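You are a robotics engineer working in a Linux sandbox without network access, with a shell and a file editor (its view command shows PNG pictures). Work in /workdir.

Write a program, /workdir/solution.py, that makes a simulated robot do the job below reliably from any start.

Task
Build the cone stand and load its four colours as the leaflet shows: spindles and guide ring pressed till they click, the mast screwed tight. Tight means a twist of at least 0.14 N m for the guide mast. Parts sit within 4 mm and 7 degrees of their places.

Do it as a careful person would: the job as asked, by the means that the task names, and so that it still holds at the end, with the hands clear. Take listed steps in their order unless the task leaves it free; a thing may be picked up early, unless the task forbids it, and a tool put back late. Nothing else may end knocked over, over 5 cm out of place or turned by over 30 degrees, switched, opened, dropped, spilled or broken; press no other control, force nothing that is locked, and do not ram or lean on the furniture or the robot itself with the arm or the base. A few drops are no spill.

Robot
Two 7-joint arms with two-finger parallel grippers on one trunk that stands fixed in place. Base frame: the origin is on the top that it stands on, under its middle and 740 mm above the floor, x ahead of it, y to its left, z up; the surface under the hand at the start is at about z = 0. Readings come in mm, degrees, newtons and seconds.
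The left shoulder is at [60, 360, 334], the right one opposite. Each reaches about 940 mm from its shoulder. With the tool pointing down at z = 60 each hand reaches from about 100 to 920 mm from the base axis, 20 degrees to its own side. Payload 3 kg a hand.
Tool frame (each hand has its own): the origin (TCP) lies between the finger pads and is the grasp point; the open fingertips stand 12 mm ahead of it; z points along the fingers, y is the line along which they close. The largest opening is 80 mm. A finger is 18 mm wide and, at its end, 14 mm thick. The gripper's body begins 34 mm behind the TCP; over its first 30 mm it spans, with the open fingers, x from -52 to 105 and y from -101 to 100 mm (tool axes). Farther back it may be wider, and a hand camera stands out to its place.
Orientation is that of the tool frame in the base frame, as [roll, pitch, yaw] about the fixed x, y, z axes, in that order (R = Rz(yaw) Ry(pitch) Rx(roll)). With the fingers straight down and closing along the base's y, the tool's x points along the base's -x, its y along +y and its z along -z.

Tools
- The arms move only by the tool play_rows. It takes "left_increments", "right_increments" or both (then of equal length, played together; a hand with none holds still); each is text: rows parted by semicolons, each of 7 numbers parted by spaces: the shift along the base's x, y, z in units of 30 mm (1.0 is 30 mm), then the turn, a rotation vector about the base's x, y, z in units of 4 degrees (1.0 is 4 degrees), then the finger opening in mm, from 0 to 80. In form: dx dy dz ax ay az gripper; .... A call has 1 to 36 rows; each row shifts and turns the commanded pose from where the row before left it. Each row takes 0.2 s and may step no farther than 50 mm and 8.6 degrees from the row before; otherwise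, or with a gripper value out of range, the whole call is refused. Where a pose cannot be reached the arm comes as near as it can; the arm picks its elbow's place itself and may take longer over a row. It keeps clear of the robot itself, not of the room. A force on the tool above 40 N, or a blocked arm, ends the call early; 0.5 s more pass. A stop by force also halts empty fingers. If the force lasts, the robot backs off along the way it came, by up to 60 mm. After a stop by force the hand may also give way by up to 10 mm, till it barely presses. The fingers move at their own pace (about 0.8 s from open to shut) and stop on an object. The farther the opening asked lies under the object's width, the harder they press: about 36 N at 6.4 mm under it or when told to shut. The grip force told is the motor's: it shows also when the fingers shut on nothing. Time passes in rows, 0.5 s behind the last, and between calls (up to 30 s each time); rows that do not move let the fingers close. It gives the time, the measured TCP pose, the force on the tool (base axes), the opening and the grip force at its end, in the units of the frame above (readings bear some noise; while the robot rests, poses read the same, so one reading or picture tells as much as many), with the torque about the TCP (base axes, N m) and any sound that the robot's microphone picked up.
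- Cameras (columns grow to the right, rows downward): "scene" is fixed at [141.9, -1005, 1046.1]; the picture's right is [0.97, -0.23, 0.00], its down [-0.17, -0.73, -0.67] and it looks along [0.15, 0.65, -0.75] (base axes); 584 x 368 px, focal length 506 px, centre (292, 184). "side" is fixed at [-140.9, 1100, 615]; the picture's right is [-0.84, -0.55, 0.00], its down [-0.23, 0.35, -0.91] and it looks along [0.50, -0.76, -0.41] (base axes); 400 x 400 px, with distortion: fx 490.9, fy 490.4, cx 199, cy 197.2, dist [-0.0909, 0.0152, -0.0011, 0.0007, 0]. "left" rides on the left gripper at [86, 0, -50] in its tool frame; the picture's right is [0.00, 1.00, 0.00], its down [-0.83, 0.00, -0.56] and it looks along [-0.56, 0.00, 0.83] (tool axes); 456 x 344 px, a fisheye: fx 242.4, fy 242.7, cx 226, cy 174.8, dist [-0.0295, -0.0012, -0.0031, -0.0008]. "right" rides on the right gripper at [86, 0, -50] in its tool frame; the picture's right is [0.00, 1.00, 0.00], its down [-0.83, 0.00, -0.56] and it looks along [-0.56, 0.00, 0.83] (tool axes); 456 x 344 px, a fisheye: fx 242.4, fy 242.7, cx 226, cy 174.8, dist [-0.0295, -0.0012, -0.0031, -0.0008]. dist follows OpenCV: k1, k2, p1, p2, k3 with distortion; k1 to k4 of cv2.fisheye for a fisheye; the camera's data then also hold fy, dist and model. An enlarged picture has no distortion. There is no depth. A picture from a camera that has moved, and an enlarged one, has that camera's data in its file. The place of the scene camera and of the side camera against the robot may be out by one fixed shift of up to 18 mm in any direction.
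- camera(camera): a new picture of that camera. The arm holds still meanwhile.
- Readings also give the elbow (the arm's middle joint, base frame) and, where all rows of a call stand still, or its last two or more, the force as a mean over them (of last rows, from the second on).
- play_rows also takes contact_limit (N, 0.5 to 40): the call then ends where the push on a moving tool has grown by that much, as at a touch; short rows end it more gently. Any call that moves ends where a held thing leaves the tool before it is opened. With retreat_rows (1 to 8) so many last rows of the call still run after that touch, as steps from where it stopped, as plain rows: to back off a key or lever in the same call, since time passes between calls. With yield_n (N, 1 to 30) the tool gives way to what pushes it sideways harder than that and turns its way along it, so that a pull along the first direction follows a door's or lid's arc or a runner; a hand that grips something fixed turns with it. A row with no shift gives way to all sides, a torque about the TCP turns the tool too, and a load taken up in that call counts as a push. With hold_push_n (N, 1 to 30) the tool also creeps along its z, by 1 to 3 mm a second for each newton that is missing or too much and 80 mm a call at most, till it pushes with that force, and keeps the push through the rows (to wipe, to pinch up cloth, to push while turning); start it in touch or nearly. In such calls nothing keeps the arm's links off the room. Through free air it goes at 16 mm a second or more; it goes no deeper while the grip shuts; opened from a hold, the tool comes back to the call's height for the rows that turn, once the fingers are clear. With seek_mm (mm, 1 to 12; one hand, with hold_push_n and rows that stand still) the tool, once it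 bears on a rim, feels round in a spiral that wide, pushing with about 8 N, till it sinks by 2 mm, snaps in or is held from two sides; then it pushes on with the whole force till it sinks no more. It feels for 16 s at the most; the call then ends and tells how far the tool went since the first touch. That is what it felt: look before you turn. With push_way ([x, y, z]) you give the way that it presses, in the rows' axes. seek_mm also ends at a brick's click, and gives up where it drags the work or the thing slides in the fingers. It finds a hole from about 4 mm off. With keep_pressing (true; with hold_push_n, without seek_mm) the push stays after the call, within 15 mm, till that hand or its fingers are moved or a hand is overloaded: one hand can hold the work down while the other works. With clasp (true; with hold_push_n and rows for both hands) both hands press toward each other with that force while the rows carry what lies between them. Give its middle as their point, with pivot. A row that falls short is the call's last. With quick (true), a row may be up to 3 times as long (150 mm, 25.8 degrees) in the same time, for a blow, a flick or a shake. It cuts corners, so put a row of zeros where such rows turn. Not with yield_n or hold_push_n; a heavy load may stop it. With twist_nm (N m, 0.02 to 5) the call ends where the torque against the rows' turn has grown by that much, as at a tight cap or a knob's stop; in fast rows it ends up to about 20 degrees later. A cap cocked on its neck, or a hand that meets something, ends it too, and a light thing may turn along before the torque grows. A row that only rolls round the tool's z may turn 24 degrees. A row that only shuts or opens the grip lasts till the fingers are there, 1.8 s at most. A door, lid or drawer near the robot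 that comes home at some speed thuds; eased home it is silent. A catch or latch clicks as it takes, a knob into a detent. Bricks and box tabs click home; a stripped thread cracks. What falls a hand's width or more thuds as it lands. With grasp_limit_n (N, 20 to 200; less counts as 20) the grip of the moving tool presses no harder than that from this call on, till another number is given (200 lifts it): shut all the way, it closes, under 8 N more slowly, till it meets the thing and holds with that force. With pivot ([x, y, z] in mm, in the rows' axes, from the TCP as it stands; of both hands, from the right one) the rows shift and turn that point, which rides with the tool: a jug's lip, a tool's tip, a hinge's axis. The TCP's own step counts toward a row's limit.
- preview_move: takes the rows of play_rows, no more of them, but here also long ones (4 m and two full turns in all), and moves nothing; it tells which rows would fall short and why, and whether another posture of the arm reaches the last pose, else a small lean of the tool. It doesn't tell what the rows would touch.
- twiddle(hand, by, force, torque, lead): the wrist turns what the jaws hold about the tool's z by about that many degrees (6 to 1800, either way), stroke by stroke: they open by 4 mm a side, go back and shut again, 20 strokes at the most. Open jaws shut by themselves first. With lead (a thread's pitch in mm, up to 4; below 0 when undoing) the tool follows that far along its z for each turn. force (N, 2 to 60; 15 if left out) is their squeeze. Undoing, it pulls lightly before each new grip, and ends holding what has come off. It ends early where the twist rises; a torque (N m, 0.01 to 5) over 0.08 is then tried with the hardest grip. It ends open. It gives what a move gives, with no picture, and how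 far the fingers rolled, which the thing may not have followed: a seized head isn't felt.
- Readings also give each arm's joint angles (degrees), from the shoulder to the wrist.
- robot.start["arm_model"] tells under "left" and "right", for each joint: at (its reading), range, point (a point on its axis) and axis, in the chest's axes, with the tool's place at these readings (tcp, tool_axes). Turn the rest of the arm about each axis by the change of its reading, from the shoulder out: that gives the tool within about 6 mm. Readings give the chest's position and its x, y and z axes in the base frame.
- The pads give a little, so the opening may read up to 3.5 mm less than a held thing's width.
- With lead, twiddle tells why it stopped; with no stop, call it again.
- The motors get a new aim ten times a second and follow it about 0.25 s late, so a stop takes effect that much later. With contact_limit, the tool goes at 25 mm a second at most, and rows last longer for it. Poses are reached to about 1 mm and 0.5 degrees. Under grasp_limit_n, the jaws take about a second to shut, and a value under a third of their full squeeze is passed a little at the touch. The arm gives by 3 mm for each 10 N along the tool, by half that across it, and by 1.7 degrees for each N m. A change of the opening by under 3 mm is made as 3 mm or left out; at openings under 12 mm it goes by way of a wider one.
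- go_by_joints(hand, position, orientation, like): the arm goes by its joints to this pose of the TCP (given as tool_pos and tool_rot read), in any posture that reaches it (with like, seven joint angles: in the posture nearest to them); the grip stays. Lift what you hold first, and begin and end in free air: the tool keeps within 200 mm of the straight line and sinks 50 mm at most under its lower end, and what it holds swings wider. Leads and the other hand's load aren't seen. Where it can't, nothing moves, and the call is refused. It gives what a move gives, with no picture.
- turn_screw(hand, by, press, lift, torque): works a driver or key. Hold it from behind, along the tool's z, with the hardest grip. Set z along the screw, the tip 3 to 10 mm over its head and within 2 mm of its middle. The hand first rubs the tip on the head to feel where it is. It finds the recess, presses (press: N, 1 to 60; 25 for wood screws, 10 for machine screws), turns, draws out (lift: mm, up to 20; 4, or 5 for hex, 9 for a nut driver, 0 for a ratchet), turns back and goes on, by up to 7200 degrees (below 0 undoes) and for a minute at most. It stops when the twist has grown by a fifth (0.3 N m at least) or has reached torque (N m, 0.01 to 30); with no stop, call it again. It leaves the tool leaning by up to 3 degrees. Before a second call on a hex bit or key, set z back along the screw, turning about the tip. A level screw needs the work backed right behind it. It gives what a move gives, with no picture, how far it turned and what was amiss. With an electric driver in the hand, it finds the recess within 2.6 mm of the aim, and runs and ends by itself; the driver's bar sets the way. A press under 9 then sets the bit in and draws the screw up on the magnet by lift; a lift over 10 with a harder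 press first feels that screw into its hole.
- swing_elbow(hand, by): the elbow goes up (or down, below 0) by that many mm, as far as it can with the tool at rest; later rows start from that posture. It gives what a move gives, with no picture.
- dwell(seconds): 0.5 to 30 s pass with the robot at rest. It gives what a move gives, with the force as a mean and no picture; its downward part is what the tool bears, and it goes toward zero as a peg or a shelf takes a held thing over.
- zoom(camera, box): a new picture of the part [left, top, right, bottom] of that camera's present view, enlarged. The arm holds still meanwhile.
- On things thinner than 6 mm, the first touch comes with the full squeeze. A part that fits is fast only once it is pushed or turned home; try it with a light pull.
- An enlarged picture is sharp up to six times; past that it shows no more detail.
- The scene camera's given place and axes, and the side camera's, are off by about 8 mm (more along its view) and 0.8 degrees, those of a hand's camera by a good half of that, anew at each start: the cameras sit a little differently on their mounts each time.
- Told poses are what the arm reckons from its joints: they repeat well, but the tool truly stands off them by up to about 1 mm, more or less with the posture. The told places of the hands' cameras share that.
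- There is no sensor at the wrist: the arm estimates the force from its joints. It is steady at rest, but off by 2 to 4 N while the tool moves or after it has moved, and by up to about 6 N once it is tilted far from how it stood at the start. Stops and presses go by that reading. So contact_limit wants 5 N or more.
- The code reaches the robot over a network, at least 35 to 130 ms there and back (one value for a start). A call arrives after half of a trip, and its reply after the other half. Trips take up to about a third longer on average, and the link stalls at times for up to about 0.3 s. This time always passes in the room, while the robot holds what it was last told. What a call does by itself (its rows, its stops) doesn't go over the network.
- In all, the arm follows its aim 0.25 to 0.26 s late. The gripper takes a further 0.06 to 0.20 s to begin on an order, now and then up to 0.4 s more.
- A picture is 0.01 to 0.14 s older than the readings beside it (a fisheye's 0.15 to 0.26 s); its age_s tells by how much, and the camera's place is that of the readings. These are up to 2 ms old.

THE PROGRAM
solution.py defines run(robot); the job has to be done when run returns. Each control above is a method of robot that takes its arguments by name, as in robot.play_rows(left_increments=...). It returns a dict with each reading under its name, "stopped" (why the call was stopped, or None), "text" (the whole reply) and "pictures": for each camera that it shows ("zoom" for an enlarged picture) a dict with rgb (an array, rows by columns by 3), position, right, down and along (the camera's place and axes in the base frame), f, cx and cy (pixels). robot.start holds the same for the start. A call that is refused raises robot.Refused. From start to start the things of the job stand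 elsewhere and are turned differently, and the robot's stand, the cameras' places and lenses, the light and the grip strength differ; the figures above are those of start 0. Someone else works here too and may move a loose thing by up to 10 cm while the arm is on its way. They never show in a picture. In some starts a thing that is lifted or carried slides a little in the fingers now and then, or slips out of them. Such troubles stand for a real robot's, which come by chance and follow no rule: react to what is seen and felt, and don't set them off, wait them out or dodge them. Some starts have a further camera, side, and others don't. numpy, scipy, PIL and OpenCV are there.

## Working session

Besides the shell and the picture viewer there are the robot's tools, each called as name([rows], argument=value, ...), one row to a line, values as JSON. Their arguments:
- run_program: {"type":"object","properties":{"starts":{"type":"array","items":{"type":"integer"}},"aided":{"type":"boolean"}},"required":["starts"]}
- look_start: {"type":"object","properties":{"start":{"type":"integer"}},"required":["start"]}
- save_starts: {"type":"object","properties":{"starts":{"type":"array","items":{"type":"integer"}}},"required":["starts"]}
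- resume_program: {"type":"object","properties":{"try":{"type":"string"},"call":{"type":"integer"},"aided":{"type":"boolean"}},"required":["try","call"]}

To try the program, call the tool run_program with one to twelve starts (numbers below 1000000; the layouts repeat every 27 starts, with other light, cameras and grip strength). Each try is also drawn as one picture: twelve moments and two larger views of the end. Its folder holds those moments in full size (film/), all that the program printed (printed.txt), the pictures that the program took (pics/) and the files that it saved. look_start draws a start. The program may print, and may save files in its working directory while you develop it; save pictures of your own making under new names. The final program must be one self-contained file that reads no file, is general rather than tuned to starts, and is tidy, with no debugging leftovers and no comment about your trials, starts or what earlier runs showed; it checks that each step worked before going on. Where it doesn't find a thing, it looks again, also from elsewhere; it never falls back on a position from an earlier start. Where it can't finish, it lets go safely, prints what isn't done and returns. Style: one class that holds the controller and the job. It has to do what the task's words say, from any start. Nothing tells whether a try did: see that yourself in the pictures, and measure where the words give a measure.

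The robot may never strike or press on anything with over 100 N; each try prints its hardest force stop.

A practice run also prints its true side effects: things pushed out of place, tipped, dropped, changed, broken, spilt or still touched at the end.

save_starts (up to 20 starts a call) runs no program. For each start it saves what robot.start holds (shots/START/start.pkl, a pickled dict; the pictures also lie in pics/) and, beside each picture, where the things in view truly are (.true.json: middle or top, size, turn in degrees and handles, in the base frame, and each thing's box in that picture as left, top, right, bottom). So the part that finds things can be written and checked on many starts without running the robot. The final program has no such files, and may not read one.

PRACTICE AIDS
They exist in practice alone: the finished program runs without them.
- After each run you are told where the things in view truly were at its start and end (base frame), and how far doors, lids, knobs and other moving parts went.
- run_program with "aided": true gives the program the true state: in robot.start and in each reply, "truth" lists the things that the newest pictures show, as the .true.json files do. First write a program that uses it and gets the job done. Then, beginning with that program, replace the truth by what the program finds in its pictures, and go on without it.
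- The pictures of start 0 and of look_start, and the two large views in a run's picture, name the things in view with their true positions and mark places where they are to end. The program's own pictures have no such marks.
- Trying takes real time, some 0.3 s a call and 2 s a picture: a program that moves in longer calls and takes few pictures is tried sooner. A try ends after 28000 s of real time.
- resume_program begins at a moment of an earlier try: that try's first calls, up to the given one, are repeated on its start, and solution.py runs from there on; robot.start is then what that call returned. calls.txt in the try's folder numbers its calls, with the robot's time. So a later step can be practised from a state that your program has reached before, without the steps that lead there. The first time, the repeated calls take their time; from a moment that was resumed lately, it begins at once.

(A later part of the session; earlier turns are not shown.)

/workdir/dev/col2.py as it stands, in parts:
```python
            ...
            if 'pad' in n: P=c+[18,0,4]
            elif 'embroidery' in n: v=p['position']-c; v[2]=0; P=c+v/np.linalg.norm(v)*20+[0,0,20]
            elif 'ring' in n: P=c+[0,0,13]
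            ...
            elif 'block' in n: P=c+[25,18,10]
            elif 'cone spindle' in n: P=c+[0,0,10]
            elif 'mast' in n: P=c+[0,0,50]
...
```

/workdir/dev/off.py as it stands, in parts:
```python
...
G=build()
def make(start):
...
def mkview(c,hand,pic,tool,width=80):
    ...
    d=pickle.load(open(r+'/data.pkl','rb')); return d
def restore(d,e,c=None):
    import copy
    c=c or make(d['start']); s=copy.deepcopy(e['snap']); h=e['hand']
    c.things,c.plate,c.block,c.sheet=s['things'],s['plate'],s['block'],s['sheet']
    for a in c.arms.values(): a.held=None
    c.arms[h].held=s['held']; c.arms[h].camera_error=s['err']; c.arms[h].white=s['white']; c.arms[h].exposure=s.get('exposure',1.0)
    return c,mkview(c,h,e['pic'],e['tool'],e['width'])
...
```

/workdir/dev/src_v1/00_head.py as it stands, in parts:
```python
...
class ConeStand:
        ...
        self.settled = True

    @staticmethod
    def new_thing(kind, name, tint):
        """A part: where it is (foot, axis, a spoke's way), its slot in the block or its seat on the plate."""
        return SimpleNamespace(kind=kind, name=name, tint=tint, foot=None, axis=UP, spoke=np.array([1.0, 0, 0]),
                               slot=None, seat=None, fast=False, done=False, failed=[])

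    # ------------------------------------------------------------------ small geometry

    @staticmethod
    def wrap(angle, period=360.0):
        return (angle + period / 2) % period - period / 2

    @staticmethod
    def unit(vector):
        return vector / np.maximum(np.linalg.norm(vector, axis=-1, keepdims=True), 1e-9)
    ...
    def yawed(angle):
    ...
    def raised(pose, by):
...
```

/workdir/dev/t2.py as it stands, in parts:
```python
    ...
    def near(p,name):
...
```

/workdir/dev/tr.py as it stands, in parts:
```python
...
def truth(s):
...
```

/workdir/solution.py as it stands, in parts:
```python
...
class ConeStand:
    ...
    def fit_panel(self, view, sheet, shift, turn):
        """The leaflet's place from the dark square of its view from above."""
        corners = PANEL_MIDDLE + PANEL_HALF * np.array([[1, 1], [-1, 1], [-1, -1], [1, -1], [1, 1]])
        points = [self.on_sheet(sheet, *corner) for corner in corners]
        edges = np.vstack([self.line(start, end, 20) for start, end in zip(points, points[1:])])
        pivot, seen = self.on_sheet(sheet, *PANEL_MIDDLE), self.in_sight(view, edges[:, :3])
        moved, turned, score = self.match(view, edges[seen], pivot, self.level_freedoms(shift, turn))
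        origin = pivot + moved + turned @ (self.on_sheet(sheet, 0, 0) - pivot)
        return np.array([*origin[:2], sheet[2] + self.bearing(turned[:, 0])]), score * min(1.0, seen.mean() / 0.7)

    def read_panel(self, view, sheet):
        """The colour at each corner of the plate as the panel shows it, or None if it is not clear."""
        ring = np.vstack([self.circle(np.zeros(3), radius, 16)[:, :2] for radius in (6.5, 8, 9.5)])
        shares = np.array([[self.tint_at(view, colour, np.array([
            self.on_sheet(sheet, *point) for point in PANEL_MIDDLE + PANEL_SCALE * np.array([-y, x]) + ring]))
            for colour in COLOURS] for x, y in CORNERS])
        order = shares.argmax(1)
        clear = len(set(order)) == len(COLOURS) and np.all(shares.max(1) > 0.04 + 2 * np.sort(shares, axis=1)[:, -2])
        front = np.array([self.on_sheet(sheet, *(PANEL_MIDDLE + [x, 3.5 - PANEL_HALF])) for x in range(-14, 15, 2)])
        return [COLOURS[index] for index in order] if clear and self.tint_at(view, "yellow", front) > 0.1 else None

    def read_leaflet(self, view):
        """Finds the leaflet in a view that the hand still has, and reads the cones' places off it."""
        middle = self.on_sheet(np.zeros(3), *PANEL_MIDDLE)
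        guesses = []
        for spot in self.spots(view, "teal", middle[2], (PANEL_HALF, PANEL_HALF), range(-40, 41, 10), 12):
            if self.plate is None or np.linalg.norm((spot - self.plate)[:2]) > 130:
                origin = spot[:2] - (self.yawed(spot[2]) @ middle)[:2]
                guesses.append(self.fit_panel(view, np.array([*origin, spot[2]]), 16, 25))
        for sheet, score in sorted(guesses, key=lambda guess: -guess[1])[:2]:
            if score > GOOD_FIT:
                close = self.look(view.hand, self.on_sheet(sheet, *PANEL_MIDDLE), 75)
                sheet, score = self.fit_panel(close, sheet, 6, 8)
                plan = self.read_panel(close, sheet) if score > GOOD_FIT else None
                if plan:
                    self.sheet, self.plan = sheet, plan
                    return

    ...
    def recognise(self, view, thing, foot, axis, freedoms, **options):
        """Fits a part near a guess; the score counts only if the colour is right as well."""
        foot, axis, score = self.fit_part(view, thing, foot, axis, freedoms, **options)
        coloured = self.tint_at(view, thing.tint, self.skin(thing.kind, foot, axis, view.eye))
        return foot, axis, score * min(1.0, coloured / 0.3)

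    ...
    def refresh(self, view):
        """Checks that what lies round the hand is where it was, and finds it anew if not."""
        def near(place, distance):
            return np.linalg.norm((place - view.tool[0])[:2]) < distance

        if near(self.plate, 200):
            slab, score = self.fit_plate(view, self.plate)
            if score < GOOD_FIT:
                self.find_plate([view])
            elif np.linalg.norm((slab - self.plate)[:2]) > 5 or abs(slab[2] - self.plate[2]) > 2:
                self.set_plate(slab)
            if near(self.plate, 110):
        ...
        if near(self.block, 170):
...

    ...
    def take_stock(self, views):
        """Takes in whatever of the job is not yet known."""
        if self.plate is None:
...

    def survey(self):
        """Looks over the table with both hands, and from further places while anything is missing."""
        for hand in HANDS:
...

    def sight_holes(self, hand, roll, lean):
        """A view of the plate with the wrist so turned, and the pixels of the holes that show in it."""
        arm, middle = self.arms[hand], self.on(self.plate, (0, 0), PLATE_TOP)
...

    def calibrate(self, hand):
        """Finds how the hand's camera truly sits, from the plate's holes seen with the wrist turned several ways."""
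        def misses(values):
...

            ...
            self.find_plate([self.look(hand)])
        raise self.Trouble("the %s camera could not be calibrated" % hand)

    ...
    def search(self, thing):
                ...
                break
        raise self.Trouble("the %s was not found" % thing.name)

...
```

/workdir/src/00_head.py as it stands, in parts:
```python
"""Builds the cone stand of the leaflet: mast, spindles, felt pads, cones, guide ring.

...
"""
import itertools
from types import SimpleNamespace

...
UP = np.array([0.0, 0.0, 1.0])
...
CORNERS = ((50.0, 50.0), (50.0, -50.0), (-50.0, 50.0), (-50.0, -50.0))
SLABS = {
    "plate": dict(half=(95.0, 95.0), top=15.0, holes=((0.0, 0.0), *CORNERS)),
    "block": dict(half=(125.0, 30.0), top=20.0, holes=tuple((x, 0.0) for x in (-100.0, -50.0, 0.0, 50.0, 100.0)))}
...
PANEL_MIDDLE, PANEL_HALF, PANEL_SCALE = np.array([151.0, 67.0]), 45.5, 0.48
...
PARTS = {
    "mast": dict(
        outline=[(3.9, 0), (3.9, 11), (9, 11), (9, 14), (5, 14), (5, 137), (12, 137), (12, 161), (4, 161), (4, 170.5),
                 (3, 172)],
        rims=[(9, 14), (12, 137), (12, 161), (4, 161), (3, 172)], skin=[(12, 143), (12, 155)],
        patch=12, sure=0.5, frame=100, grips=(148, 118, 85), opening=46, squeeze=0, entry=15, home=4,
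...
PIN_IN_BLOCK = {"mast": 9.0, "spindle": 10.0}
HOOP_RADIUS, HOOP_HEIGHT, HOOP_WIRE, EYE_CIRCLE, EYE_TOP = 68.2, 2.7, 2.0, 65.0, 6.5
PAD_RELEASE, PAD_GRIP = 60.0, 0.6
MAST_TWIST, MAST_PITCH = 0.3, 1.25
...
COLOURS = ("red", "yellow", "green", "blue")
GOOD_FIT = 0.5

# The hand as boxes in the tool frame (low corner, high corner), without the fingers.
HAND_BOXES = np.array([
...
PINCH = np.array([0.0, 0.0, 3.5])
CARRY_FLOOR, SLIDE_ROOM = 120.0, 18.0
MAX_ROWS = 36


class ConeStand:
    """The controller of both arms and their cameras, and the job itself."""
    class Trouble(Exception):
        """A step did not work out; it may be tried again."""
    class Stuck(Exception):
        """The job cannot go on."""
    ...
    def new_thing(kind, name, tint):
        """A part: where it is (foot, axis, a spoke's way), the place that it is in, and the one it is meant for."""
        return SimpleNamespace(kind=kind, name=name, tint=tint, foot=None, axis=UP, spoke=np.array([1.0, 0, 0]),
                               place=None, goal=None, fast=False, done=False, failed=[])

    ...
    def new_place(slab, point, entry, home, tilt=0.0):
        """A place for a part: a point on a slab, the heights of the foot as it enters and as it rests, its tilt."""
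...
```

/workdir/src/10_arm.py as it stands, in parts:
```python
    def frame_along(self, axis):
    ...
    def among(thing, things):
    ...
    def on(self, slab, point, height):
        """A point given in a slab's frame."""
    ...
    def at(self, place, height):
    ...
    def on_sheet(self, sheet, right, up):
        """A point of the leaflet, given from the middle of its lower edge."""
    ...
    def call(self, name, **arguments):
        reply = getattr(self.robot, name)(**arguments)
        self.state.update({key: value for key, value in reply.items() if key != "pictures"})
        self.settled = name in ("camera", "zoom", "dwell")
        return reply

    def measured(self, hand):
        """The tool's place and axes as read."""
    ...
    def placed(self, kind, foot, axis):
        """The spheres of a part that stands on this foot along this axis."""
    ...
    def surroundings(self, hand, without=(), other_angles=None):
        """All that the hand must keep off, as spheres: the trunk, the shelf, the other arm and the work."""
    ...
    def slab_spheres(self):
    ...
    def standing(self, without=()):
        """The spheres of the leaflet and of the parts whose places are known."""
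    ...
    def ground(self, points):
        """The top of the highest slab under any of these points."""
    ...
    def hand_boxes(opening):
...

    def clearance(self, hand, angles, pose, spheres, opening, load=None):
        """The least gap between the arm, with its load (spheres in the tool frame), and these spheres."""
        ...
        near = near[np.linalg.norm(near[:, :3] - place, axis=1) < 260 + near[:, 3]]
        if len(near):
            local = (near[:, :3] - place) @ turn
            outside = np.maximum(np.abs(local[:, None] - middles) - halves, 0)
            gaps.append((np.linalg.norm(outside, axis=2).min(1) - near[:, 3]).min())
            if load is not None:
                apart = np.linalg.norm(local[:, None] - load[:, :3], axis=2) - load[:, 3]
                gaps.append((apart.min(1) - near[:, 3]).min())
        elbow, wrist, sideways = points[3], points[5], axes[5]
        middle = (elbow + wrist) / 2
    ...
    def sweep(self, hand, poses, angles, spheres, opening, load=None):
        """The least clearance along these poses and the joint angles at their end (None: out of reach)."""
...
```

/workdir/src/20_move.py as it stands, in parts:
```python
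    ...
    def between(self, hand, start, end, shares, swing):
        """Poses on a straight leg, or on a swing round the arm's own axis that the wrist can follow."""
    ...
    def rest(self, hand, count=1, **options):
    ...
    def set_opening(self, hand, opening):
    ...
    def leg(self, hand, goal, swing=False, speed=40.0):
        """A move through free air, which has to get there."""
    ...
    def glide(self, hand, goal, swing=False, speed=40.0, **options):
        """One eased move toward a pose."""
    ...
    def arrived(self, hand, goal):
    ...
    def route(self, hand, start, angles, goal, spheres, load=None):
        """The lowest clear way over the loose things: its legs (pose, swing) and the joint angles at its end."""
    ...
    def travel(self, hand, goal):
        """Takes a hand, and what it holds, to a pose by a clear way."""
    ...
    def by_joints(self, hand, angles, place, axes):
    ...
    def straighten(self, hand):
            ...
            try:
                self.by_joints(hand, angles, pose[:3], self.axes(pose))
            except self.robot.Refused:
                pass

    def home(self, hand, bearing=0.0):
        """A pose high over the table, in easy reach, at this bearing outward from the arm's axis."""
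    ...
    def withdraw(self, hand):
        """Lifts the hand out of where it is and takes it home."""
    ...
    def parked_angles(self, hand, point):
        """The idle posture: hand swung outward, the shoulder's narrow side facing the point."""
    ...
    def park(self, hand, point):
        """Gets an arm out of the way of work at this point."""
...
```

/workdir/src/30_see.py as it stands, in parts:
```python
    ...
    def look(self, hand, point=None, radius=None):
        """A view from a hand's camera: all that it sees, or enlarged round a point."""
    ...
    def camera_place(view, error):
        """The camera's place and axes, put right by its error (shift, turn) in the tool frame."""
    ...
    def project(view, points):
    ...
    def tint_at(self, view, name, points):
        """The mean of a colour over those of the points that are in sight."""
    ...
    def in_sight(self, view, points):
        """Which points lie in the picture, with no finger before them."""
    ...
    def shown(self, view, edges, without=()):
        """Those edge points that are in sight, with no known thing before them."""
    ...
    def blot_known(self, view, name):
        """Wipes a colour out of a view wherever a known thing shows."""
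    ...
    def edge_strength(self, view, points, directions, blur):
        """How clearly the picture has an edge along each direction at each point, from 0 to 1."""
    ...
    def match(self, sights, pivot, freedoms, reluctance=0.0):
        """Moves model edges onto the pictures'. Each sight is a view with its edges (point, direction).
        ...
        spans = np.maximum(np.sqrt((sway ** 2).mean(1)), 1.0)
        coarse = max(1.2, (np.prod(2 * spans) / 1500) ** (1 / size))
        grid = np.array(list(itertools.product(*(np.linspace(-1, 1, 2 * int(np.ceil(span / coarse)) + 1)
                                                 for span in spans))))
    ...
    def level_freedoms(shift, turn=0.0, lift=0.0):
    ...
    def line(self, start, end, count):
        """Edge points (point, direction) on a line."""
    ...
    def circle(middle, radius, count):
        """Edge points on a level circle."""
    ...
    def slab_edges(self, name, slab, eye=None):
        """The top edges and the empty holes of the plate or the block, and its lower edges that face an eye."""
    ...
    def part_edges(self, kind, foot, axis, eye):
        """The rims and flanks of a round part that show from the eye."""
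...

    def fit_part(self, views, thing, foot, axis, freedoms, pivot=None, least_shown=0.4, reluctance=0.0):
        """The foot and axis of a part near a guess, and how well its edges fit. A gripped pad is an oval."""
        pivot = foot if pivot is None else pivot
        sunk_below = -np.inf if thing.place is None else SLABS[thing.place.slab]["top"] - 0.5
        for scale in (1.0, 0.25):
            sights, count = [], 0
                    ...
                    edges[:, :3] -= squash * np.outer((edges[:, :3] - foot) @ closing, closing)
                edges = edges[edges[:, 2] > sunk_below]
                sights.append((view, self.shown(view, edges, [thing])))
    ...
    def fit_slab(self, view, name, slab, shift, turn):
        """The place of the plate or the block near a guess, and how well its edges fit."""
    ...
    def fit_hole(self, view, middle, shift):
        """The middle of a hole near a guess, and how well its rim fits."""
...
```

```bash
cd /workdir; python - <<'E'
s=open('src/00_head.py').read()
old=open('dev/src_v1/00_head.py').read()
helpers=old[old.index('    # ------------------------------------------------------------------ small geometry'):]
s=s.rstrip('\n')+'\n\n'+helpers.rstrip('\n')+'\n\n'
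s=s.replace('''        """A part: where it is (foot, axis, a spoke's way), the place that it is in, and the one it is meant for."""
        return SimpleNamespace(kind=kind, name=name, tint=tint, foot=None, axis=UP, spoke=np.array([1.0, 0, 0]),
                               place=None, goal=None, fast=False, done=False, failed=[])''','''        """A part: where it is (foot, axis, a spoke's way), the place that it is in, and the one it is meant for."""
        return SimpleNamespace(kind=kind, name=name, tint=tint, foot=None, axis=UP, spoke=np.array([1.0, 0, 0]),
                               place=None, goal=None, lost_at=None, fast=False, done=False, tried=[])''')
s=s.replace("MAX_ROWS = 36\n","MAX_ROWS, MAX_ATTEMPTS = 36, 12\n")
s=s.replace("GOOD_FIT = 0.5\n","GOOD_FIT = 0.5\nSEARCH_STATIONS = ((360, 0), (360, -260), (360, 260), (190, 0), (400, -490), (400, 490), (580, -400), (580, 300))\n")
open('src/00_head.py','w').write(s)

s=open('src/10_arm.py').read()
s=s.replace('''        reply = getattr(self.robot, name)(**arguments)
''','''        try:
            reply = getattr(self.robot, name)(**arguments)
        except self.robot.Refused as refusal:
            raise self.Trouble("%s was refused: %s" % (name, refusal)) from None
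''')
s=s.replace('''    def clearance(self, hand, angles, pose, spheres, opening, load=None):''','''    def hand_gap(self, pose, spheres, opening):
        """The least gap between the hand alone and these spheres."""
        boxes, local = self.hand_boxes(opening), (spheres[:, :3] - pose[:3]) @ self.axes(pose)
        outside = np.maximum(np.maximum(boxes[:, 0] - local[:, None], local[:, None] - boxes[:, 1]), 0)
        return (np.linalg.norm(outside, axis=2).min(1) - spheres[:, 3]).min(initial=np.inf)

    def clearance(self, hand, angles, pose, spheres, opening, load=None):''')
s=s.replace('''        if len(near):
            local = (near[:, :3] - place) @ turn
            outside = np.maximum(np.abs(local[:, None] - middles) - halves, 0)
            gaps.append((np.linalg.norm(outside, axis=2).min(1) - near[:, 3]).min())
            if load is not None:
                apart = np.linalg.norm(local[:, None] - load[:, :3], axis=2) - load[:, 3]
                gaps.append((apart.min(1) - near[:, 3]).min())
''','''        gaps.append(self.hand_gap(pose, near, opening))
        if load is not None:
            apart = np.linalg.norm(((near[:, :3] - place) @ turn)[:, None] - load[:, :3], axis=2) - load[:, 3]
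            gaps.append((apart.min(1) - near[:, 3]).min(initial=np.inf))
''')
open('src/10_arm.py','w').write(s)

s=open('src/20_move.py').read()
s=s.replace('''            try:
                self.by_joints(hand, angles, pose[:3], self.axes(pose))
            except self.robot.Refused:
                pass
''','''            with contextlib.suppress(self.Trouble):
                self.by_joints(hand, angles, pose[:3], self.axes(pose))
''')
open('src/20_move.py','w').write(s)
s=open('src/00_head.py').read().replace("import itertools\n","import contextlib\nimport itertools\n"); open('src/00_head.py','w').write(s)

s=open('src/30_see.py').read()
s=s.replace('''        coarse = max(1.2, (np.prod(2 * spans) / 1500) ** (1 / size))
''','''        coarse = 1.2
        while np.prod(2 * np.ceil(spans / coarse) + 1) > 3400:
            coarse *= 1.05
''')
open('src/30_see.py','w').write(s)
E
cat > src/40_find.py <<'E'

    # ------------------------------------------------------------------ the plate, the block and the leaflet

    def empty_holes(self, name):
        taken = [thing.place.point for thing in self.things if thing.place is not None and thing.place.slab == name]
        return [hole for hole in SLABS[name]["holes"] if hole not in taken]

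    def slot(self, kind, hole):
        """The place of a pin in a hole of the block."""
        return self.new_place("block", hole, SLABS["block"]["top"], PIN_IN_BLOCK[kind])

    def put(self, thing, place):
        """Notes that a part rests in this place."""
        thing.place, thing.foot, thing.axis = place, self.at(place, place.home), UP

    def move_slab(self, name, slab):
        """Notes where a slab lies, and with it the parts on it."""
        self.slabs[name] = slab
        for thing in self.things:
            if thing.place is not None and thing.place.slab == name:
                thing.foot = self.at(thing.place, thing.foot[2])

    def measure_slab(self, view, name):
        """Refines a slab's place from its top edges, its holes and the pins that stand in it."""
        slab = self.slabs[name]
        groups = [self.shown(view, self.slab_edges(name, slab))]
        for thing in self.things:
            if thing.kind in PIN_IN_BLOCK and thing.place is not None and thing.place.slab == name:
                edges = self.part_edges(thing.kind, thing.foot, UP, view.eye)
                groups.append(self.shown(view, edges[edges[:, 2] >= SLABS[name]["top"]], [thing]))
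        shift, turn, score = self.match([(view, np.vstack(groups))], self.on(slab, (0, 0), 0), self.level_freedoms(7, 2.5))
        if score > GOOD_FIT:
            self.move_slab(name, slab + [*shift[:2], self.bearing(turn[:, 0])])

    def face_plate(self, view, slab):
        """The plate turned so that its yellow label is at its front, or None if that is not clear."""
        label = [(-87, y) for y in range(-32, 33, 4)]
        turned = [np.array([*slab[:2], self.wrap(slab[2] + turn)]) for turn in (0, 90, 180, 270)]
        yellow = [self.tint_at(view, "yellow", np.array([self.on(one, point, SLABS["plate"]["top"]) for point in label]))
                  for one in turned]
        return turned[int(np.argmax(yellow))] if max(yellow) > 0.15 and sorted(yellow)[2] < max(yellow) / 2 else None

    def find_slab(self, views, name):
        """Looks for the plate or the block all over the table."""
        shape, before, best = SLABS[name], self.slabs[name], (GOOD_FIT, None)
        tint, period, reach = ("teal", 90, (25, 12)) if name == "plate" else ("brown", 180, (18, 6))
        for view in views:
            for spot in self.spots([view], tint, [shape["top"]], shape["half"], range(0, period, 6), 2):
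                slab, score = self.fit_slab(view, name, spot[:3], *reach)
                if before is not None:
                    slab[2] = before[2] + self.wrap(slab[2] - before[2], period)
                elif name == "plate":
                    slab = self.face_plate(view, slab)
                if slab is not None and score > best[0]:
                    best = (score, slab)
        if best[1] is not None:
            self.move_slab(name, best[1])
        return best[1] is not None

    def sort_pins(self, views):
        """Tells which hole of the block holds the mast; the spindles stand in the others."""
        mast, *spindles = [thing for thing in self.things if thing.kind in PIN_IN_BLOCK]

        def score(hole):
            self.put(mast, self.slot("mast", hole))
            return sum(self.fit_part([view], mast, mast.foot, UP, self.level_freedoms(8), seen_above=110)[2]
                       for view in views)

        first = max(SLABS["block"]["holes"], key=score)
        for pin, hole in zip([mast, *spindles], sorted(SLABS["block"]["holes"], key=lambda hole: self.apart(hole, first))):
            self.put(pin, self.slot(pin.kind, hole))

    def fit_panel(self, view, sheet, shift, turn):
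        """The leaflet's place from the dark square of its view from above."""
        corners = PANEL_MIDDLE + PANEL_HALF * np.array([[1, 1], [-1, 1], [-1, -1], [1, -1], [1, 1]])
        points = [self.on_sheet(sheet, *corner) for corner in corners]
        edges = np.vstack([self.line(start, end, 20) for start, end in zip(points, points[1:])])
        pivot, seen = self.on_sheet(sheet, *PANEL_MIDDLE), self.in_sight(view, edges[:, :3])
        moved, turned, score = self.match([(view, edges[seen])], pivot, self.level_freedoms(shift, turn))
        origin = pivot + moved + turned @ (self.on_sheet(sheet, 0, 0) - pivot)
        return np.array([*origin[:2], sheet[2] + self.bearing(turned[:, 0])]), score * min(1.0, seen.mean() / 0.7)

    def read_panel(self, view, sheet):
        """The colour at each corner of the plate as the panel shows it, or None if it is not clear."""
        ring = np.vstack([self.circle(np.zeros(3), radius, 16)[:, :2] for radius in (6.5, 8, 9.5)])
        shares = np.array([[self.tint_at(view, colour, np.array([
            self.on_sheet(sheet, *point) for point in PANEL_MIDDLE + PANEL_SCALE * np.array([-y, x]) + ring]))
            for colour in COLOURS] for x, y in CORNERS])
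        order = shares.argmax(1)
        clear = len(set(order)) == len(COLOURS) and np.all(shares.max(1) > 0.04 + 2 * np.sort(shares, axis=1)[:, -2])
        front = np.array([self.on_sheet(sheet, *(PANEL_MIDDLE + [x, 3.5 - PANEL_HALF])) for x in range(-14, 15, 2)])
        return [COLOURS[index] for index in order] if clear and self.tint_at(view, "yellow", front) > 0.1 else None

    def read_leaflet(self, view):
        """Finds the leaflet in a view that the hand still has, and reads the cones' places off it."""
        middle, plate, guesses = self.on_sheet(np.zeros(3), *PANEL_MIDDLE), self.slabs["plate"], []
        for spot in self.spots([view], "teal", [middle[2]], (PANEL_HALF, PANEL_HALF), range(-40, 41, 10), 12):
            if plate is None or self.apart(spot, plate) > 130:
                origin = spot[:2] - (self.yawed(spot[2]) @ middle)[:2]
                guesses.append(self.fit_panel(view, np.array([*origin, spot[2]]), 16, 25))
        for sheet, score in sorted(guesses, key=lambda guess: -guess[1])[:2]:
            if score > GOOD_FIT:
                close = self.look(view.hand, self.on_sheet(sheet, *PANEL_MIDDLE), 75)
                sheet, score = self.fit_panel(close, sheet, 6, 8)
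                colours = self.read_panel(close, sheet) if score > GOOD_FIT else None
                if colours:
                    self.slabs["sheet"], self.colour_plan = sheet, colours
                    return

    # ------------------------------------------------------------------ finding the parts

    def coloured(self, view, thing, foot, axis):
        """How well a part in this place would show its colour, from 0 to 1."""
        frame = self.frame_along(axis)
        toward = self.unit(((view.eye - foot) @ frame) * [1, 1, 0])
        skin = np.vstack([self.circle(height * UP, radius, 16)[:, :3] for radius, height in PARTS[thing.kind]["skin"]])
        near_side = self.unit(skin * [1, 1, 0]) @ toward > 0.3
        return self.tint_at(view, thing.tint, foot + skin[near_side] @ frame.T)

    def recognise(self, views, thing, foot, axis, freedoms):
        """Fits a part near a guess; the score counts only if the colour is right as well."""
        foot, axis, score = self.fit_part(views, thing, foot, axis, freedoms, self.middle(thing.kind, foot, axis))
        return foot, axis, score * min(1.0, np.mean([self.coloured(view, thing, foot, axis) for view in views]) / 0.15)

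    def sightings(self, view, thing):
        """The places (score, foot) where a part like this one stands on the table."""
        part, found = PARTS[thing.kind], []
        height = np.mean(part["skin"], axis=0)[1]
        for spot in self.spots([view], thing.tint, [height], part["patch"], count=8 if thing.kind == "pad" else 3):
            foot, _, score = self.recognise([view], thing, np.array([*spot[:2], 0]), UP,
                                            self.level_freedoms(25 if thing.kind == "cone" else 12))
            slant = self.apart(foot, view.eye) / view.eye[2]
            if score > part["sure"] and slant < 1.5:
                found.append((score - 0.1 * slant, foot))
        return found

    def find_standing(self, views, things):
        """Looks for these parts standing anywhere on the table; those that are not seen keep their places."""
        seen, found = {}, []
        for thing in things:
            if thing.name not in seen:
                seen[thing.name] = sorted((sighting for view in views for sighting in self.sightings(view, thing)),
                                          key=lambda sighting: -sighting[0])
            taken = [other.foot for other in self.things if other.name == thing.name and other.foot is not None
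                     and (self.among(other, found) or not self.among(other, things))]
            for _, foot in seen[thing.name]:
                if all(self.apart(foot, place) > 35 for place in taken):
                    thing.foot, thing.axis = foot, UP
                    found.append(thing)
                    break
        return found

    def attitudes(self, views, thing, point):
        """The ways (score, foot, axis) in which a part may rest if its colour shows at this point."""
        part, ways = PARTS[thing.kind], []
        height = np.mean(part["skin"], axis=0)[1]
        length = max(height, HOOP_RADIUS / 2)
        for tilt in np.radians(part["tilts"]):
            for bearing in np.linspace(0, 360, int(np.sin(tilt) * (10 + length / 2.2)) + 1, endpoint=False):
                axis = self.yawed(bearing) @ [np.sin(tilt), 0, np.cos(tilt)]
                foot = point - height * axis
                if self.lowest(thing.kind, foot, axis) < -14:
                    continue
                score = 0.0
                for view in views:
                    edges = self.part_edges(thing.kind, foot, axis, view.eye)[None]
                    score += (self.edge_strength(view, edges[..., :3], edges[..., 3:], 3.0).mean()
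                              + 0.3 * self.coloured(view, thing, foot, axis))
                ways.append((score, foot, axis))
        return sorted(ways, key=lambda way: -way[0])

    def lowest(self, kind, foot, axis):
        """The height of a part's lowest point."""
        circles = PARTS[kind]["outline"] + [(HOOP_RADIUS, HOOP_HEIGHT)] * (kind == "ring")
        return foot[2] + min(height * axis[2] - radius * np.hypot(*axis[:2]) for radius, height in circles)

    def fit_freely(self, views, thing, foot, axis, shift, turn):
        """Recognises a part in views from two sides, free to shift and to tip any way."""
        tips = np.c_[np.zeros((2, 3)), turn * self.frame_along(axis).T[:2]]
        foot, axis, score = self.recognise(views, thing, foot, axis, [*self.level_freedoms(shift, lift=1.4 * shift), *tips])
        return foot, axis, score * (self.lowest(thing.kind, foot, axis) > -6)

    def find_fallen(self, views, thing):
        """Looks for a part in any attitude and at any height, in two views of which the hand still has the last."""
        part, fits = PARTS[thing.kind], []
        for view in views:
            self.blot_known(view, thing.tint)
        yaws = (0,) if np.isscalar(part["patch"]) else range(0, 180, 15)
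        for x, y, _, z in self.spots(views, thing.tint, [*range(8, 60, 8), *range(64, 200, 14)], part["patch"], yaws, 5):
            fits += [self.fit_freely(views, thing, foot, axis, 9, 12)
                     for _, foot, axis in self.attitudes(views, thing, np.array([x, y, z]))[:3]]
        for foot, axis, score in sorted(fits, key=lambda fit: -fit[2])[:3]:
            if score > 0.8 * part["sure"]:
                close = self.look(views[-1].hand, self.middle(thing.kind, foot, axis), part["frame"] + 15)
                foot, axis, score = self.fit_freely([views[0], close], thing, foot, axis, 4, 6)
                if score > part["sure"]:
                    thing.foot, thing.axis = foot, axis if self.tilt(axis) > 6 else UP
                    return True
        return False

    def settle(self, thing):
        """Notes it if a part that was found stands in the block, or on a free seat of its kind."""
        if self.tilt(thing.axis) > 15:
            return
        for hole in self.empty_holes("block") if thing.kind in PIN_IN_BLOCK else ():
            if self.apart(thing.foot, self.on(self.slabs["block"], hole, 0)) < 6:
                self.put(thing, self.slot(thing.kind, hole))
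        for other in self.things:
            seat = other.goal
            if (other.name == thing.name and other.place is not seat and thing.foot[2] < seat.entry - 1
                    and self.apart(thing.foot, self.at(seat, 0)) < 6):
                thing.goal, other.goal = seat, thing.goal
                return self.put(thing, seat)

    def vantage(self, hand, point, aside):
        """A clear pose from which a hand's camera looks down on a point from one side, or None."""
        outward, spheres = self.bearing(point - self.arms[hand].foot), self.surroundings(hand)
        for height, lean in itertools.product((230, 280, 340), (25, 10, 0, 38)):
            place = point + self.yawed(outward) @ [4 * lean - 60, aside, 0]
            pose = np.array([*place[:2], height, outward + 180, lean])
            if self.sweep(hand, [pose], None, spheres, 80)[0] > 20:
                return pose
        return None

    def search(self, thing):
        """Looks for a part whose place is not known: first round where it was lost, then over the whole table."""
        first = [] if thing.lost_at is None else [thing.lost_at[:2]] * 2
        stations = sorted(SEARCH_STATIONS, key=lambda station: self.apart(station, (first or SEARCH_STATIONS)[0]))
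        for number, station in enumerate(first + stations):
            point = np.array([*station, 0.0])
            hand = min(HANDS, key=lambda hand: abs(self.apart(point, self.arms[hand].foot) - 430)
                       + 120 * (self.arms[hand].facing is not None) * (-1 if number == 1 else 1))
            self.park(self.other(hand), point)
            self.arms[hand].opening, views = 80.0, []
            for pose in (self.vantage(hand, point, aside) for aside in (-75, 75)):
                if pose is not None:
                    self.travel(hand, pose)
                    views.append(self.look(hand))
            if thing.kind not in PIN_IN_BLOCK and self.find_standing(views, [thing]):
                return
            if len(views) == 2 and self.find_fallen(views, thing):
                return self.settle(thing)
        raise self.Stuck("the %s was not found" % thing.name)

    def forget(self, thing, point):
        thing.foot, thing.place, thing.lost_at = None, None, point

    def refresh(self, view):
        """Checks that what lies round the hand is where it was, and finds it anew if not."""
        here = view.tool[0]
        for name in SLABS:
            slab = self.slabs[name]
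            if self.apart(slab, here) < 190:
                seen, score = self.fit_slab(view, name, slab, 14, 6)
                if score < GOOD_FIT:
                    self.find_slab([view], name)
                elif self.apart(seen, slab) > 5 or abs(seen[2] - slab[2]) > 2:
                    self.move_slab(name, seen)
                if self.apart(self.slabs[name], here) < 125:
                    self.measure_slab(view, name)
        self.find_standing([view], [
            thing for thing in self.things
            if thing.foot is not None and thing.place is None and thing.kind not in PIN_IN_BLOCK
            and self.tilt(thing.axis) == 0 and self.apart(thing.foot, here) < (170 if thing.kind == "pad" else 260)
            and self.recognise([view], thing, thing.foot, UP, self.level_freedoms(10))[2] < PARTS[thing.kind]["sure"]])

    # ------------------------------------------------------------------ survey and calibration

    def take_stock(self, views):
        """Takes in whatever of the job is not yet known."""
        if self.slabs["plate"] is None:
            self.find_slab(views, "plate")
        if self.slabs["block"] is None and self.find_slab(views, "block"):
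            self.sort_pins(views)
        for view in views:
            if self.colour_plan is None:
                self.read_leaflet(view)
        self.find_standing(views, [thing for thing in self.things if thing.foot is None and thing.kind not in PIN_IN_BLOCK])

    def survey(self):
        """Looks over the table with both hands, and from further places while anything is missing."""
        for hand in HANDS:
            x, y = self.pose(hand)[:2]
            self.leg(hand, np.array([min(x, 440), y, 360, 180, 0]))
        for x, aside, z, lean in ((380, 240, 340, 20), (400, 330, 380, 25), (400, 170, 360, 5), (330, 400, 360, 30)):
            for hand in HANDS:
                self.leg(hand, np.array([x, -aside * self.arms[hand].side, z, 180, lean], float), swing=True)
            self.take_stock([self.look(hand) for hand in HANDS])
            missing = [name for name, slab in self.slabs.items() if slab is None]
            if not missing and all(thing.foot is not None for thing in self.things):
                return
        if missing:
            raise self.Trouble("the %s was not found" % " or the ".join(missing))

    def sight_holes(self, hand, roll, lean):
        """A view of the plate with the wrist so turned, and the pixels of the holes that show in it."""
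        arm, top = self.arms[hand], SLABS["plate"]["top"]
        middle, spheres = self.on(self.slabs["plate"], (0, 0), top), self.surroundings(hand)
        heading = self.bearing(middle - arm.foot) + 180 - arm.side * roll
        for height in (130, 160, 190, 220, 250):
            pose = np.array([*middle[:2], height, heading, lean])
            if self.sweep(hand, [pose], None, spheres, arm.opening)[0] > 25:
                break
        else:
            return []
        self.travel(hand, pose)
        view = self.look(hand, middle, 105)
        slab = self.fit_slab(view, "plate", self.slabs["plate"], 20, 4)[0]
        fits = [(hole, *self.fit_hole(view, self.on(slab, hole, top), 6)) for hole in SLABS["plate"]["holes"]]
        return [(view, hole, self.project(view, point)) for hole, point, score in fits if score > 0.75]

    def calibrate(self, hand):
        """Finds how the hand's camera truly sits, from the plate's holes seen with the wrist turned several ways."""
        def misses(values):
            rows = []
            for view, hole, pixel in sighted:
                view.eye, view.axes = self.camera_place(view, values[:6])
                point = self.on(values[6:], hole, SLABS["plate"]["top"])
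                rows.append((self.project(view, point) - pixel) * np.linalg.norm(point - view.eye) / view.lens["f"])
            return np.r_[np.ravel(rows), 0.03 * values[:3], 0.3 * values[3:6]]

        self.park(self.other(hand), self.on(self.slabs["plate"], (0, 0), 0))
        sighted = [sight for roll, lean in ((0, 25), (70, 0), (-20, -18), (-100, 25), (-170, 0))
                   for sight in self.sight_holes(hand, roll, lean)]
        if len(sighted) >= 14:
            fit = least_squares(misses, np.r_[np.zeros(6), self.slabs["plate"]], loss="soft_l1", f_scale=0.4)
            if np.percentile(np.abs(fit.fun), 85) < 0.8:
                self.arms[hand].camera_error = fit.x[:6]
                return self.move_slab("plate", fit.x[6:])
        self.travel(hand, np.array([*self.slabs["plate"][:2], 300, self.pose(hand)[3], 20]))
        self.find_slab([self.look(hand)], "plate")
        raise self.Trouble("the %s camera could not be calibrated" % hand)
E
python - <<'E'
s=open('/workdir/src/30_see.py').read()
s=s.replace('''    def fit_part(self, views, thing, foot, axis, freedoms, pivot=None, least_shown=0.4, reluctance=0.0):''','''    def fit_part(self, views, thing, foot, axis, freedoms, pivot=None, least_shown=0.4, reluctance=0.0, seen_above=-99):''')
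s=s.replace('''        sunk_below = -np.inf if thing.place is None else SLABS[thing.place.slab]["top"] - 0.5
''','''        if thing.place is not None:
            seen_above = max(seen_above, SLABS[thing.place.slab]["top"] - 0.5)
''')
s=s.replace("edges = edges[edges[:, 2] > sunk_below]","edges = edges[edges[:, 2] > seen_above]")
open('/workdir/src/30_see.py','w').write(s)
E
cat > src/50_plan.py <<'E'

    # ------------------------------------------------------------------ choosing grips and placings

    def grip_pose(self, thing, grip):
        """The pose of a grip (heading, lean, height along the part), with the fingertips kept off the ground."""
        pose = np.array([0, 0, 0, grip.heading, grip.lean], float)
        axes, half = self.axes(pose), PARTS[thing.kind]["opening"] / 2
        pose[:3] = thing.foot + grip.along * thing.axis - axes @ PINCH
        pose[2] += max(0, self.ground(self.fingertips(pose, half)) + 1.5 - self.fingertips(pose, half)[:, 2].min())
        return pose

    def fingertips(self, pose, half):
        corners = [[x, side * y, 12] for x in (-9, 9) for side in (-1, 1) for y in (0, half, half + 14)]
        return pose[:3] + corners @ self.axes(pose).T

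    def hover_pose(self, thing, pose):
        """The pose over a grip from which the part is looked at."""
        spheres = self.placed(thing.kind, thing.foot, thing.axis)
        return self.raised(pose, max((spheres[:, 2] + spheres[:, 3]).max() + 38, 120, pose[2] + 50) - pose[2])

    def holding(self, thing, along, place, axes):
        """How a part lies in the tool frame once the fingers have centred it."""
        axis = self.unit(thing.axis @ axes * [1, 0, 1])
        foot = (thing.foot + along * thing.axis - place) @ axes * [1, 0, 1] - along * axis
        return SimpleNamespace(thing=thing, foot=foot, axis=axis, spoke=thing.spoke @ axes)

    @staticmethod
    def carried(held, place, axes):
        """The foot and axis of a held part in the base frame."""
        return place + axes @ held.foot, axes @ held.axis

    @staticmethod
    def lean_for(held, place):
        """The hand's lean at which a held part has the tilt that a place asks for."""
        slant = np.degrees(np.arctan2(held.axis[0], -held.axis[2]))
        return slant - np.sign(slant) * place.tilt

    def held_pose(self, held, place, heading, foot):
        """The pose that brings a held part's foot to a point; the ring's spokes go square to the plate."""
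        pose = np.array([0, 0, 0, heading, self.lean_for(held, place)])
        if held.thing.kind == "ring":
            pose[3] += self.wrap(self.slabs["plate"][2] - self.bearing(self.axes(pose) @ held.spoke), 45)
        pose[:3] = foot - self.axes(pose) @ held.foot
        return pose

    def place_poses(self, held, place, heading):
        """The pose over a place and the one at which the part is let go."""
        last = self.held_pose(held, place, heading, self.at(place, place.home))
        over = self.raised(last, place.entry - place.home + 32)
        if held.thing.kind == "pad" and place is held.thing.goal:
            last[2] = PAD_RELEASE
        return over, last

    def suits(self, held, place):
        """Whether a part can be put in a place as it lies in the fingers. The mast is turned about the tool's axis."""
        lean = abs(self.lean_for(held, place))
        if place is not held.thing.goal:
            return lean <= (45 if place.tilt else 65)
        if held.thing.kind == "mast":
            return lean <= 3 and abs(held.foot[0]) < 8 and 140 < held.foot[2] < 169
        return lean <= 45

    def free_spots(self, hand, thing, near, room):
        """Points of the table with this much room round them, in easy reach of a hand, the best first."""
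        spheres, spots = np.vstack([self.slab_spheres(), self.standing([thing])]), []
        for point in itertools.product(range(300, 521, 44), range(-560, 561, 40)):
            gap = (np.linalg.norm(spheres[:, :2] - point, axis=1) - spheres[:, 3]).min()
            if gap > room and 380 < self.apart(point, self.arms[hand].foot) < 560 and self.apart(point, near) > 50:
                spots.append((max(0, room + 70 - gap) + 0.1 * self.apart(point, near), point))
        return [np.array([*point, 0.0]) for _, point in sorted(spots)[:3]]

    def destinations(self, hand, held, near):
        """Groups of places, each with the hand's headings: the part's seat, places to stand it, places to lay it."""
        thing, part = held.thing, PARTS[held.thing.kind]
        yield [(thing.goal, self.slabs["plate"][2] + np.arange(0, 360, 45 if thing.kind == "ring" else 15))]
        if thing.kind in PIN_IN_BLOCK:
            yield [(self.slot(thing.kind, hole), self.slabs["block"][2] + np.arange(0, 360, 30))
                   for hole in self.empty_holes("block")]
        else:
            yield [(self.new_place("table", spot[:2], 45, 0), np.arange(0, 360, 30))
                   for spot in self.free_spots(hand, thing, near, 105 if thing.kind == "ring" else 65)]
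        if part["lying"]:
            (height, tilt), half, places = part["lying"], part["outline"][-1][1] / 2, []
            for spot in self.free_spots(hand, thing, near, half + 25):
                inward = self.unit(self.arms[hand].foot - spot)
                places.append((self.new_place("table", (spot + half * inward)[:2], height + 60, height, tilt),
                               self.bearing(inward) + 180 * (held.axis[0] > 0) + np.array([0, 20, -20])))
            yield places

    def cost(self, hand, thing, over, last, spheres):
        """What speaks against going straight down from one pose to another, and the joint angles at the first."""
        opening = PARTS[thing.kind]["opening"]
        poses = self.between(hand, over, last, (1, 0.75, 0.4, 0), False)
        gap, angles = self.sweep(hand, poses[:1], None, spheres, opening)
        if gap > 1:
            more, angles = self.sweep(hand, poses[1:], angles, spheres, opening)
            gap = min(gap, more)
        if gap <= 1:
            return np.inf, None
        limits = self.arms[hand].limits
        room = np.minimum(angles - limits[:, 0], limits[:, 1] - angles)
        crowding = max(0, 280 - self.apart(last, self.arms[self.other(hand)].foot)) / 2.5
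        repeats = sum(12 + 25 * (abs(self.wrap(last[3] - old[3])) < 25) for used, old in thing.tried
                      if used == hand and self.apart(last, old) < 40)
        return (2 * max(0, 15 - gap) + np.maximum(15 - room, 0).sum() + max(0, 55 - angles[3]) / 2
                + abs(angles[6]) / 40 + max(0, abs(last[4]) - 45) + crowding + repeats), angles

    def placings(self, hand, held, near, spheres):
        """The ways (cost, place, heading, pose over the place) to put a held part down, the best first."""
        for rank, group in enumerate(self.destinations(hand, held, near)):
            ways = []
            for place, headings in group:
                for heading in headings if self.suits(held, place) else ():
                    over, last = self.place_poses(held, place, heading)
                    cost = self.cost(hand, held.thing, over, last, spheres)[0]
                    if cost < np.inf:
                        ways.append((DETOUR * rank + cost, place, heading, over))
            yield from sorted(ways, key=lambda way: way[0])[:6]

    def grips(self, hand, thing, lean, spheres):
        """The grips with which a hand at this lean can close on a part, the best first."""
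        part, tilt = PARTS[thing.kind], self.tilt(thing.axis)
        if tilt == 0:
            yaw = 0 if thing.place is None else self.slabs[thing.place.slab][2]
            ways = [(yaw + turn, part["grips"][0], 0) for turn in range(0, 360, 15)]
        else:
            skews = [(turn, np.sin(np.radians(tilt)) * abs(self.wrap(turn, 180))) for turn in range(0, 360, 15)]
            ways = [(self.bearing(thing.axis) + turn, along, skew + 10 * rank) for turn, skew in skews if skew < 31
                    for rank, along in enumerate(part["grips"])]
        own, found = self.placed(thing.kind, thing.foot, thing.axis), []
        for heading, along, dislike in ways:
            grip = SimpleNamespace(hand=hand, heading=heading, lean=lean, along=along)
            pose = self.grip_pose(thing, grip)
            depth = (thing.foot + along * thing.axis)[2] - self.fingertips(pose, 0)[:, 2].min()
            if depth > 2.5 and all(self.hand_gap(self.raised(pose, up), own, part["opening"]) > 1 for up in (0, 15, 35)):
                grip.over, grip.held = self.hover_pose(thing, pose), self.holding(thing, along, pose[:3], self.axes(pose))
                cost, grip.angles = self.cost(hand, thing, grip.over, pose, spheres)
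                grip.cost = cost + dislike
                found.append(grip)
        return sorted((grip for grip in found if grip.cost < np.inf), key=lambda grip: grip.cost)

    def choose_grip(self, thing):
        """The grip with which a part can best be taken up and brought to its seat, or else nearer to that."""
        upright, least, best, placings = self.tilt(thing.axis) == 0, np.inf, None, {}
        scenes = {hand: self.surroundings(hand, [thing], self.parked_angles(self.other(hand), thing.foot)) for hand in HANDS}
        starts = [((0.6 * abs(lean) if upright else 0.1 * (42 - lean)) + 4 * (lean < 0)
                   + 6 * (self.arms[hand].facing is not None), hand, lean)
                  for hand in HANDS for lean in (0, 12, 22, 32, 42, -12, -22)]
        for prior, hand, lean in sorted(starts):
            for grip in self.grips(hand, thing, lean, scenes[hand])[:4 if upright else 10] if prior < least else ():
                key = (hand, grip.along, round(self.lean_for(grip.held, thing.goal) / 5))
                if prior + grip.cost < least and key not in placings:
                    placings[key] = list(itertools.islice(self.placings(hand, grip.held, thing.foot, scenes[hand]), 2))
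                for cost, _, _, target in placings.get(key, ()):
                    if prior + grip.cost + cost < least and all(
                            self.route(hand, grip.over, grip.angles, goal, scenes[hand], load)[0] is not None
                            for goal, load in ((self.home(hand), None), (target, self.load(grip.held)))):
                        least, best = prior + grip.cost + cost, grip
        if best is None:
            raise self.Trouble("no hand can get at the %s" % thing.name)
        return best

    def choose_placing(self, hand, to_seat=True):
        """The place, the heading and the pose over it for the part that a hand holds."""
        held, pose, spheres = self.arms[hand].held, self.pose(hand), self.surroundings(hand)
        for _, place, heading, over in self.placings(hand, held, pose, spheres):
            if ((to_seat or place is not held.thing.goal)
                    and self.route(hand, pose, self.joints(hand), over, spheres, self.load(held))[0] is not None):
                return place, heading, over
        raise self.Trouble("there is nowhere to put the %s" % held.thing.name)
E
sed -i 's/^MAX_ROWS, MAX_ATTEMPTS = 36, 12$/MAX_ROWS, MAX_ATTEMPTS, DETOUR = 36, 12, 150.0/' src/00_head.py
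cat > src/60_job.py <<'E'

    # ------------------------------------------------------------------ taking parts up

    def holder(self, thing):
        return next((hand for hand in HANDS if self.arms[hand].held and self.arms[hand].held.thing is thing), None)

    def held_foot(self, hand):
        return self.carried(self.arms[hand].held, *self.measured(hand))[0]

    def fit_spokes(self, view, ring):
        """The way of one of the ring's spokes, from its eight eyes, and how well they fit."""
        frame = self.frame_along(ring.axis)
        eyes = np.vstack([self.circle(self.yawed(angle) @ [EYE_CIRCLE, 0, EYE_TOP], radius, 12)
                          for angle in range(0, 360, 45) for radius in (2, 5)])
        edges = np.c_[ring.foot + eyes[:, :3] @ frame.T, eyes[:, 3:] @ frame.T]
        _, turned, score = self.match([(view, edges[self.in_sight(view, edges[:, :3])])], ring.foot,
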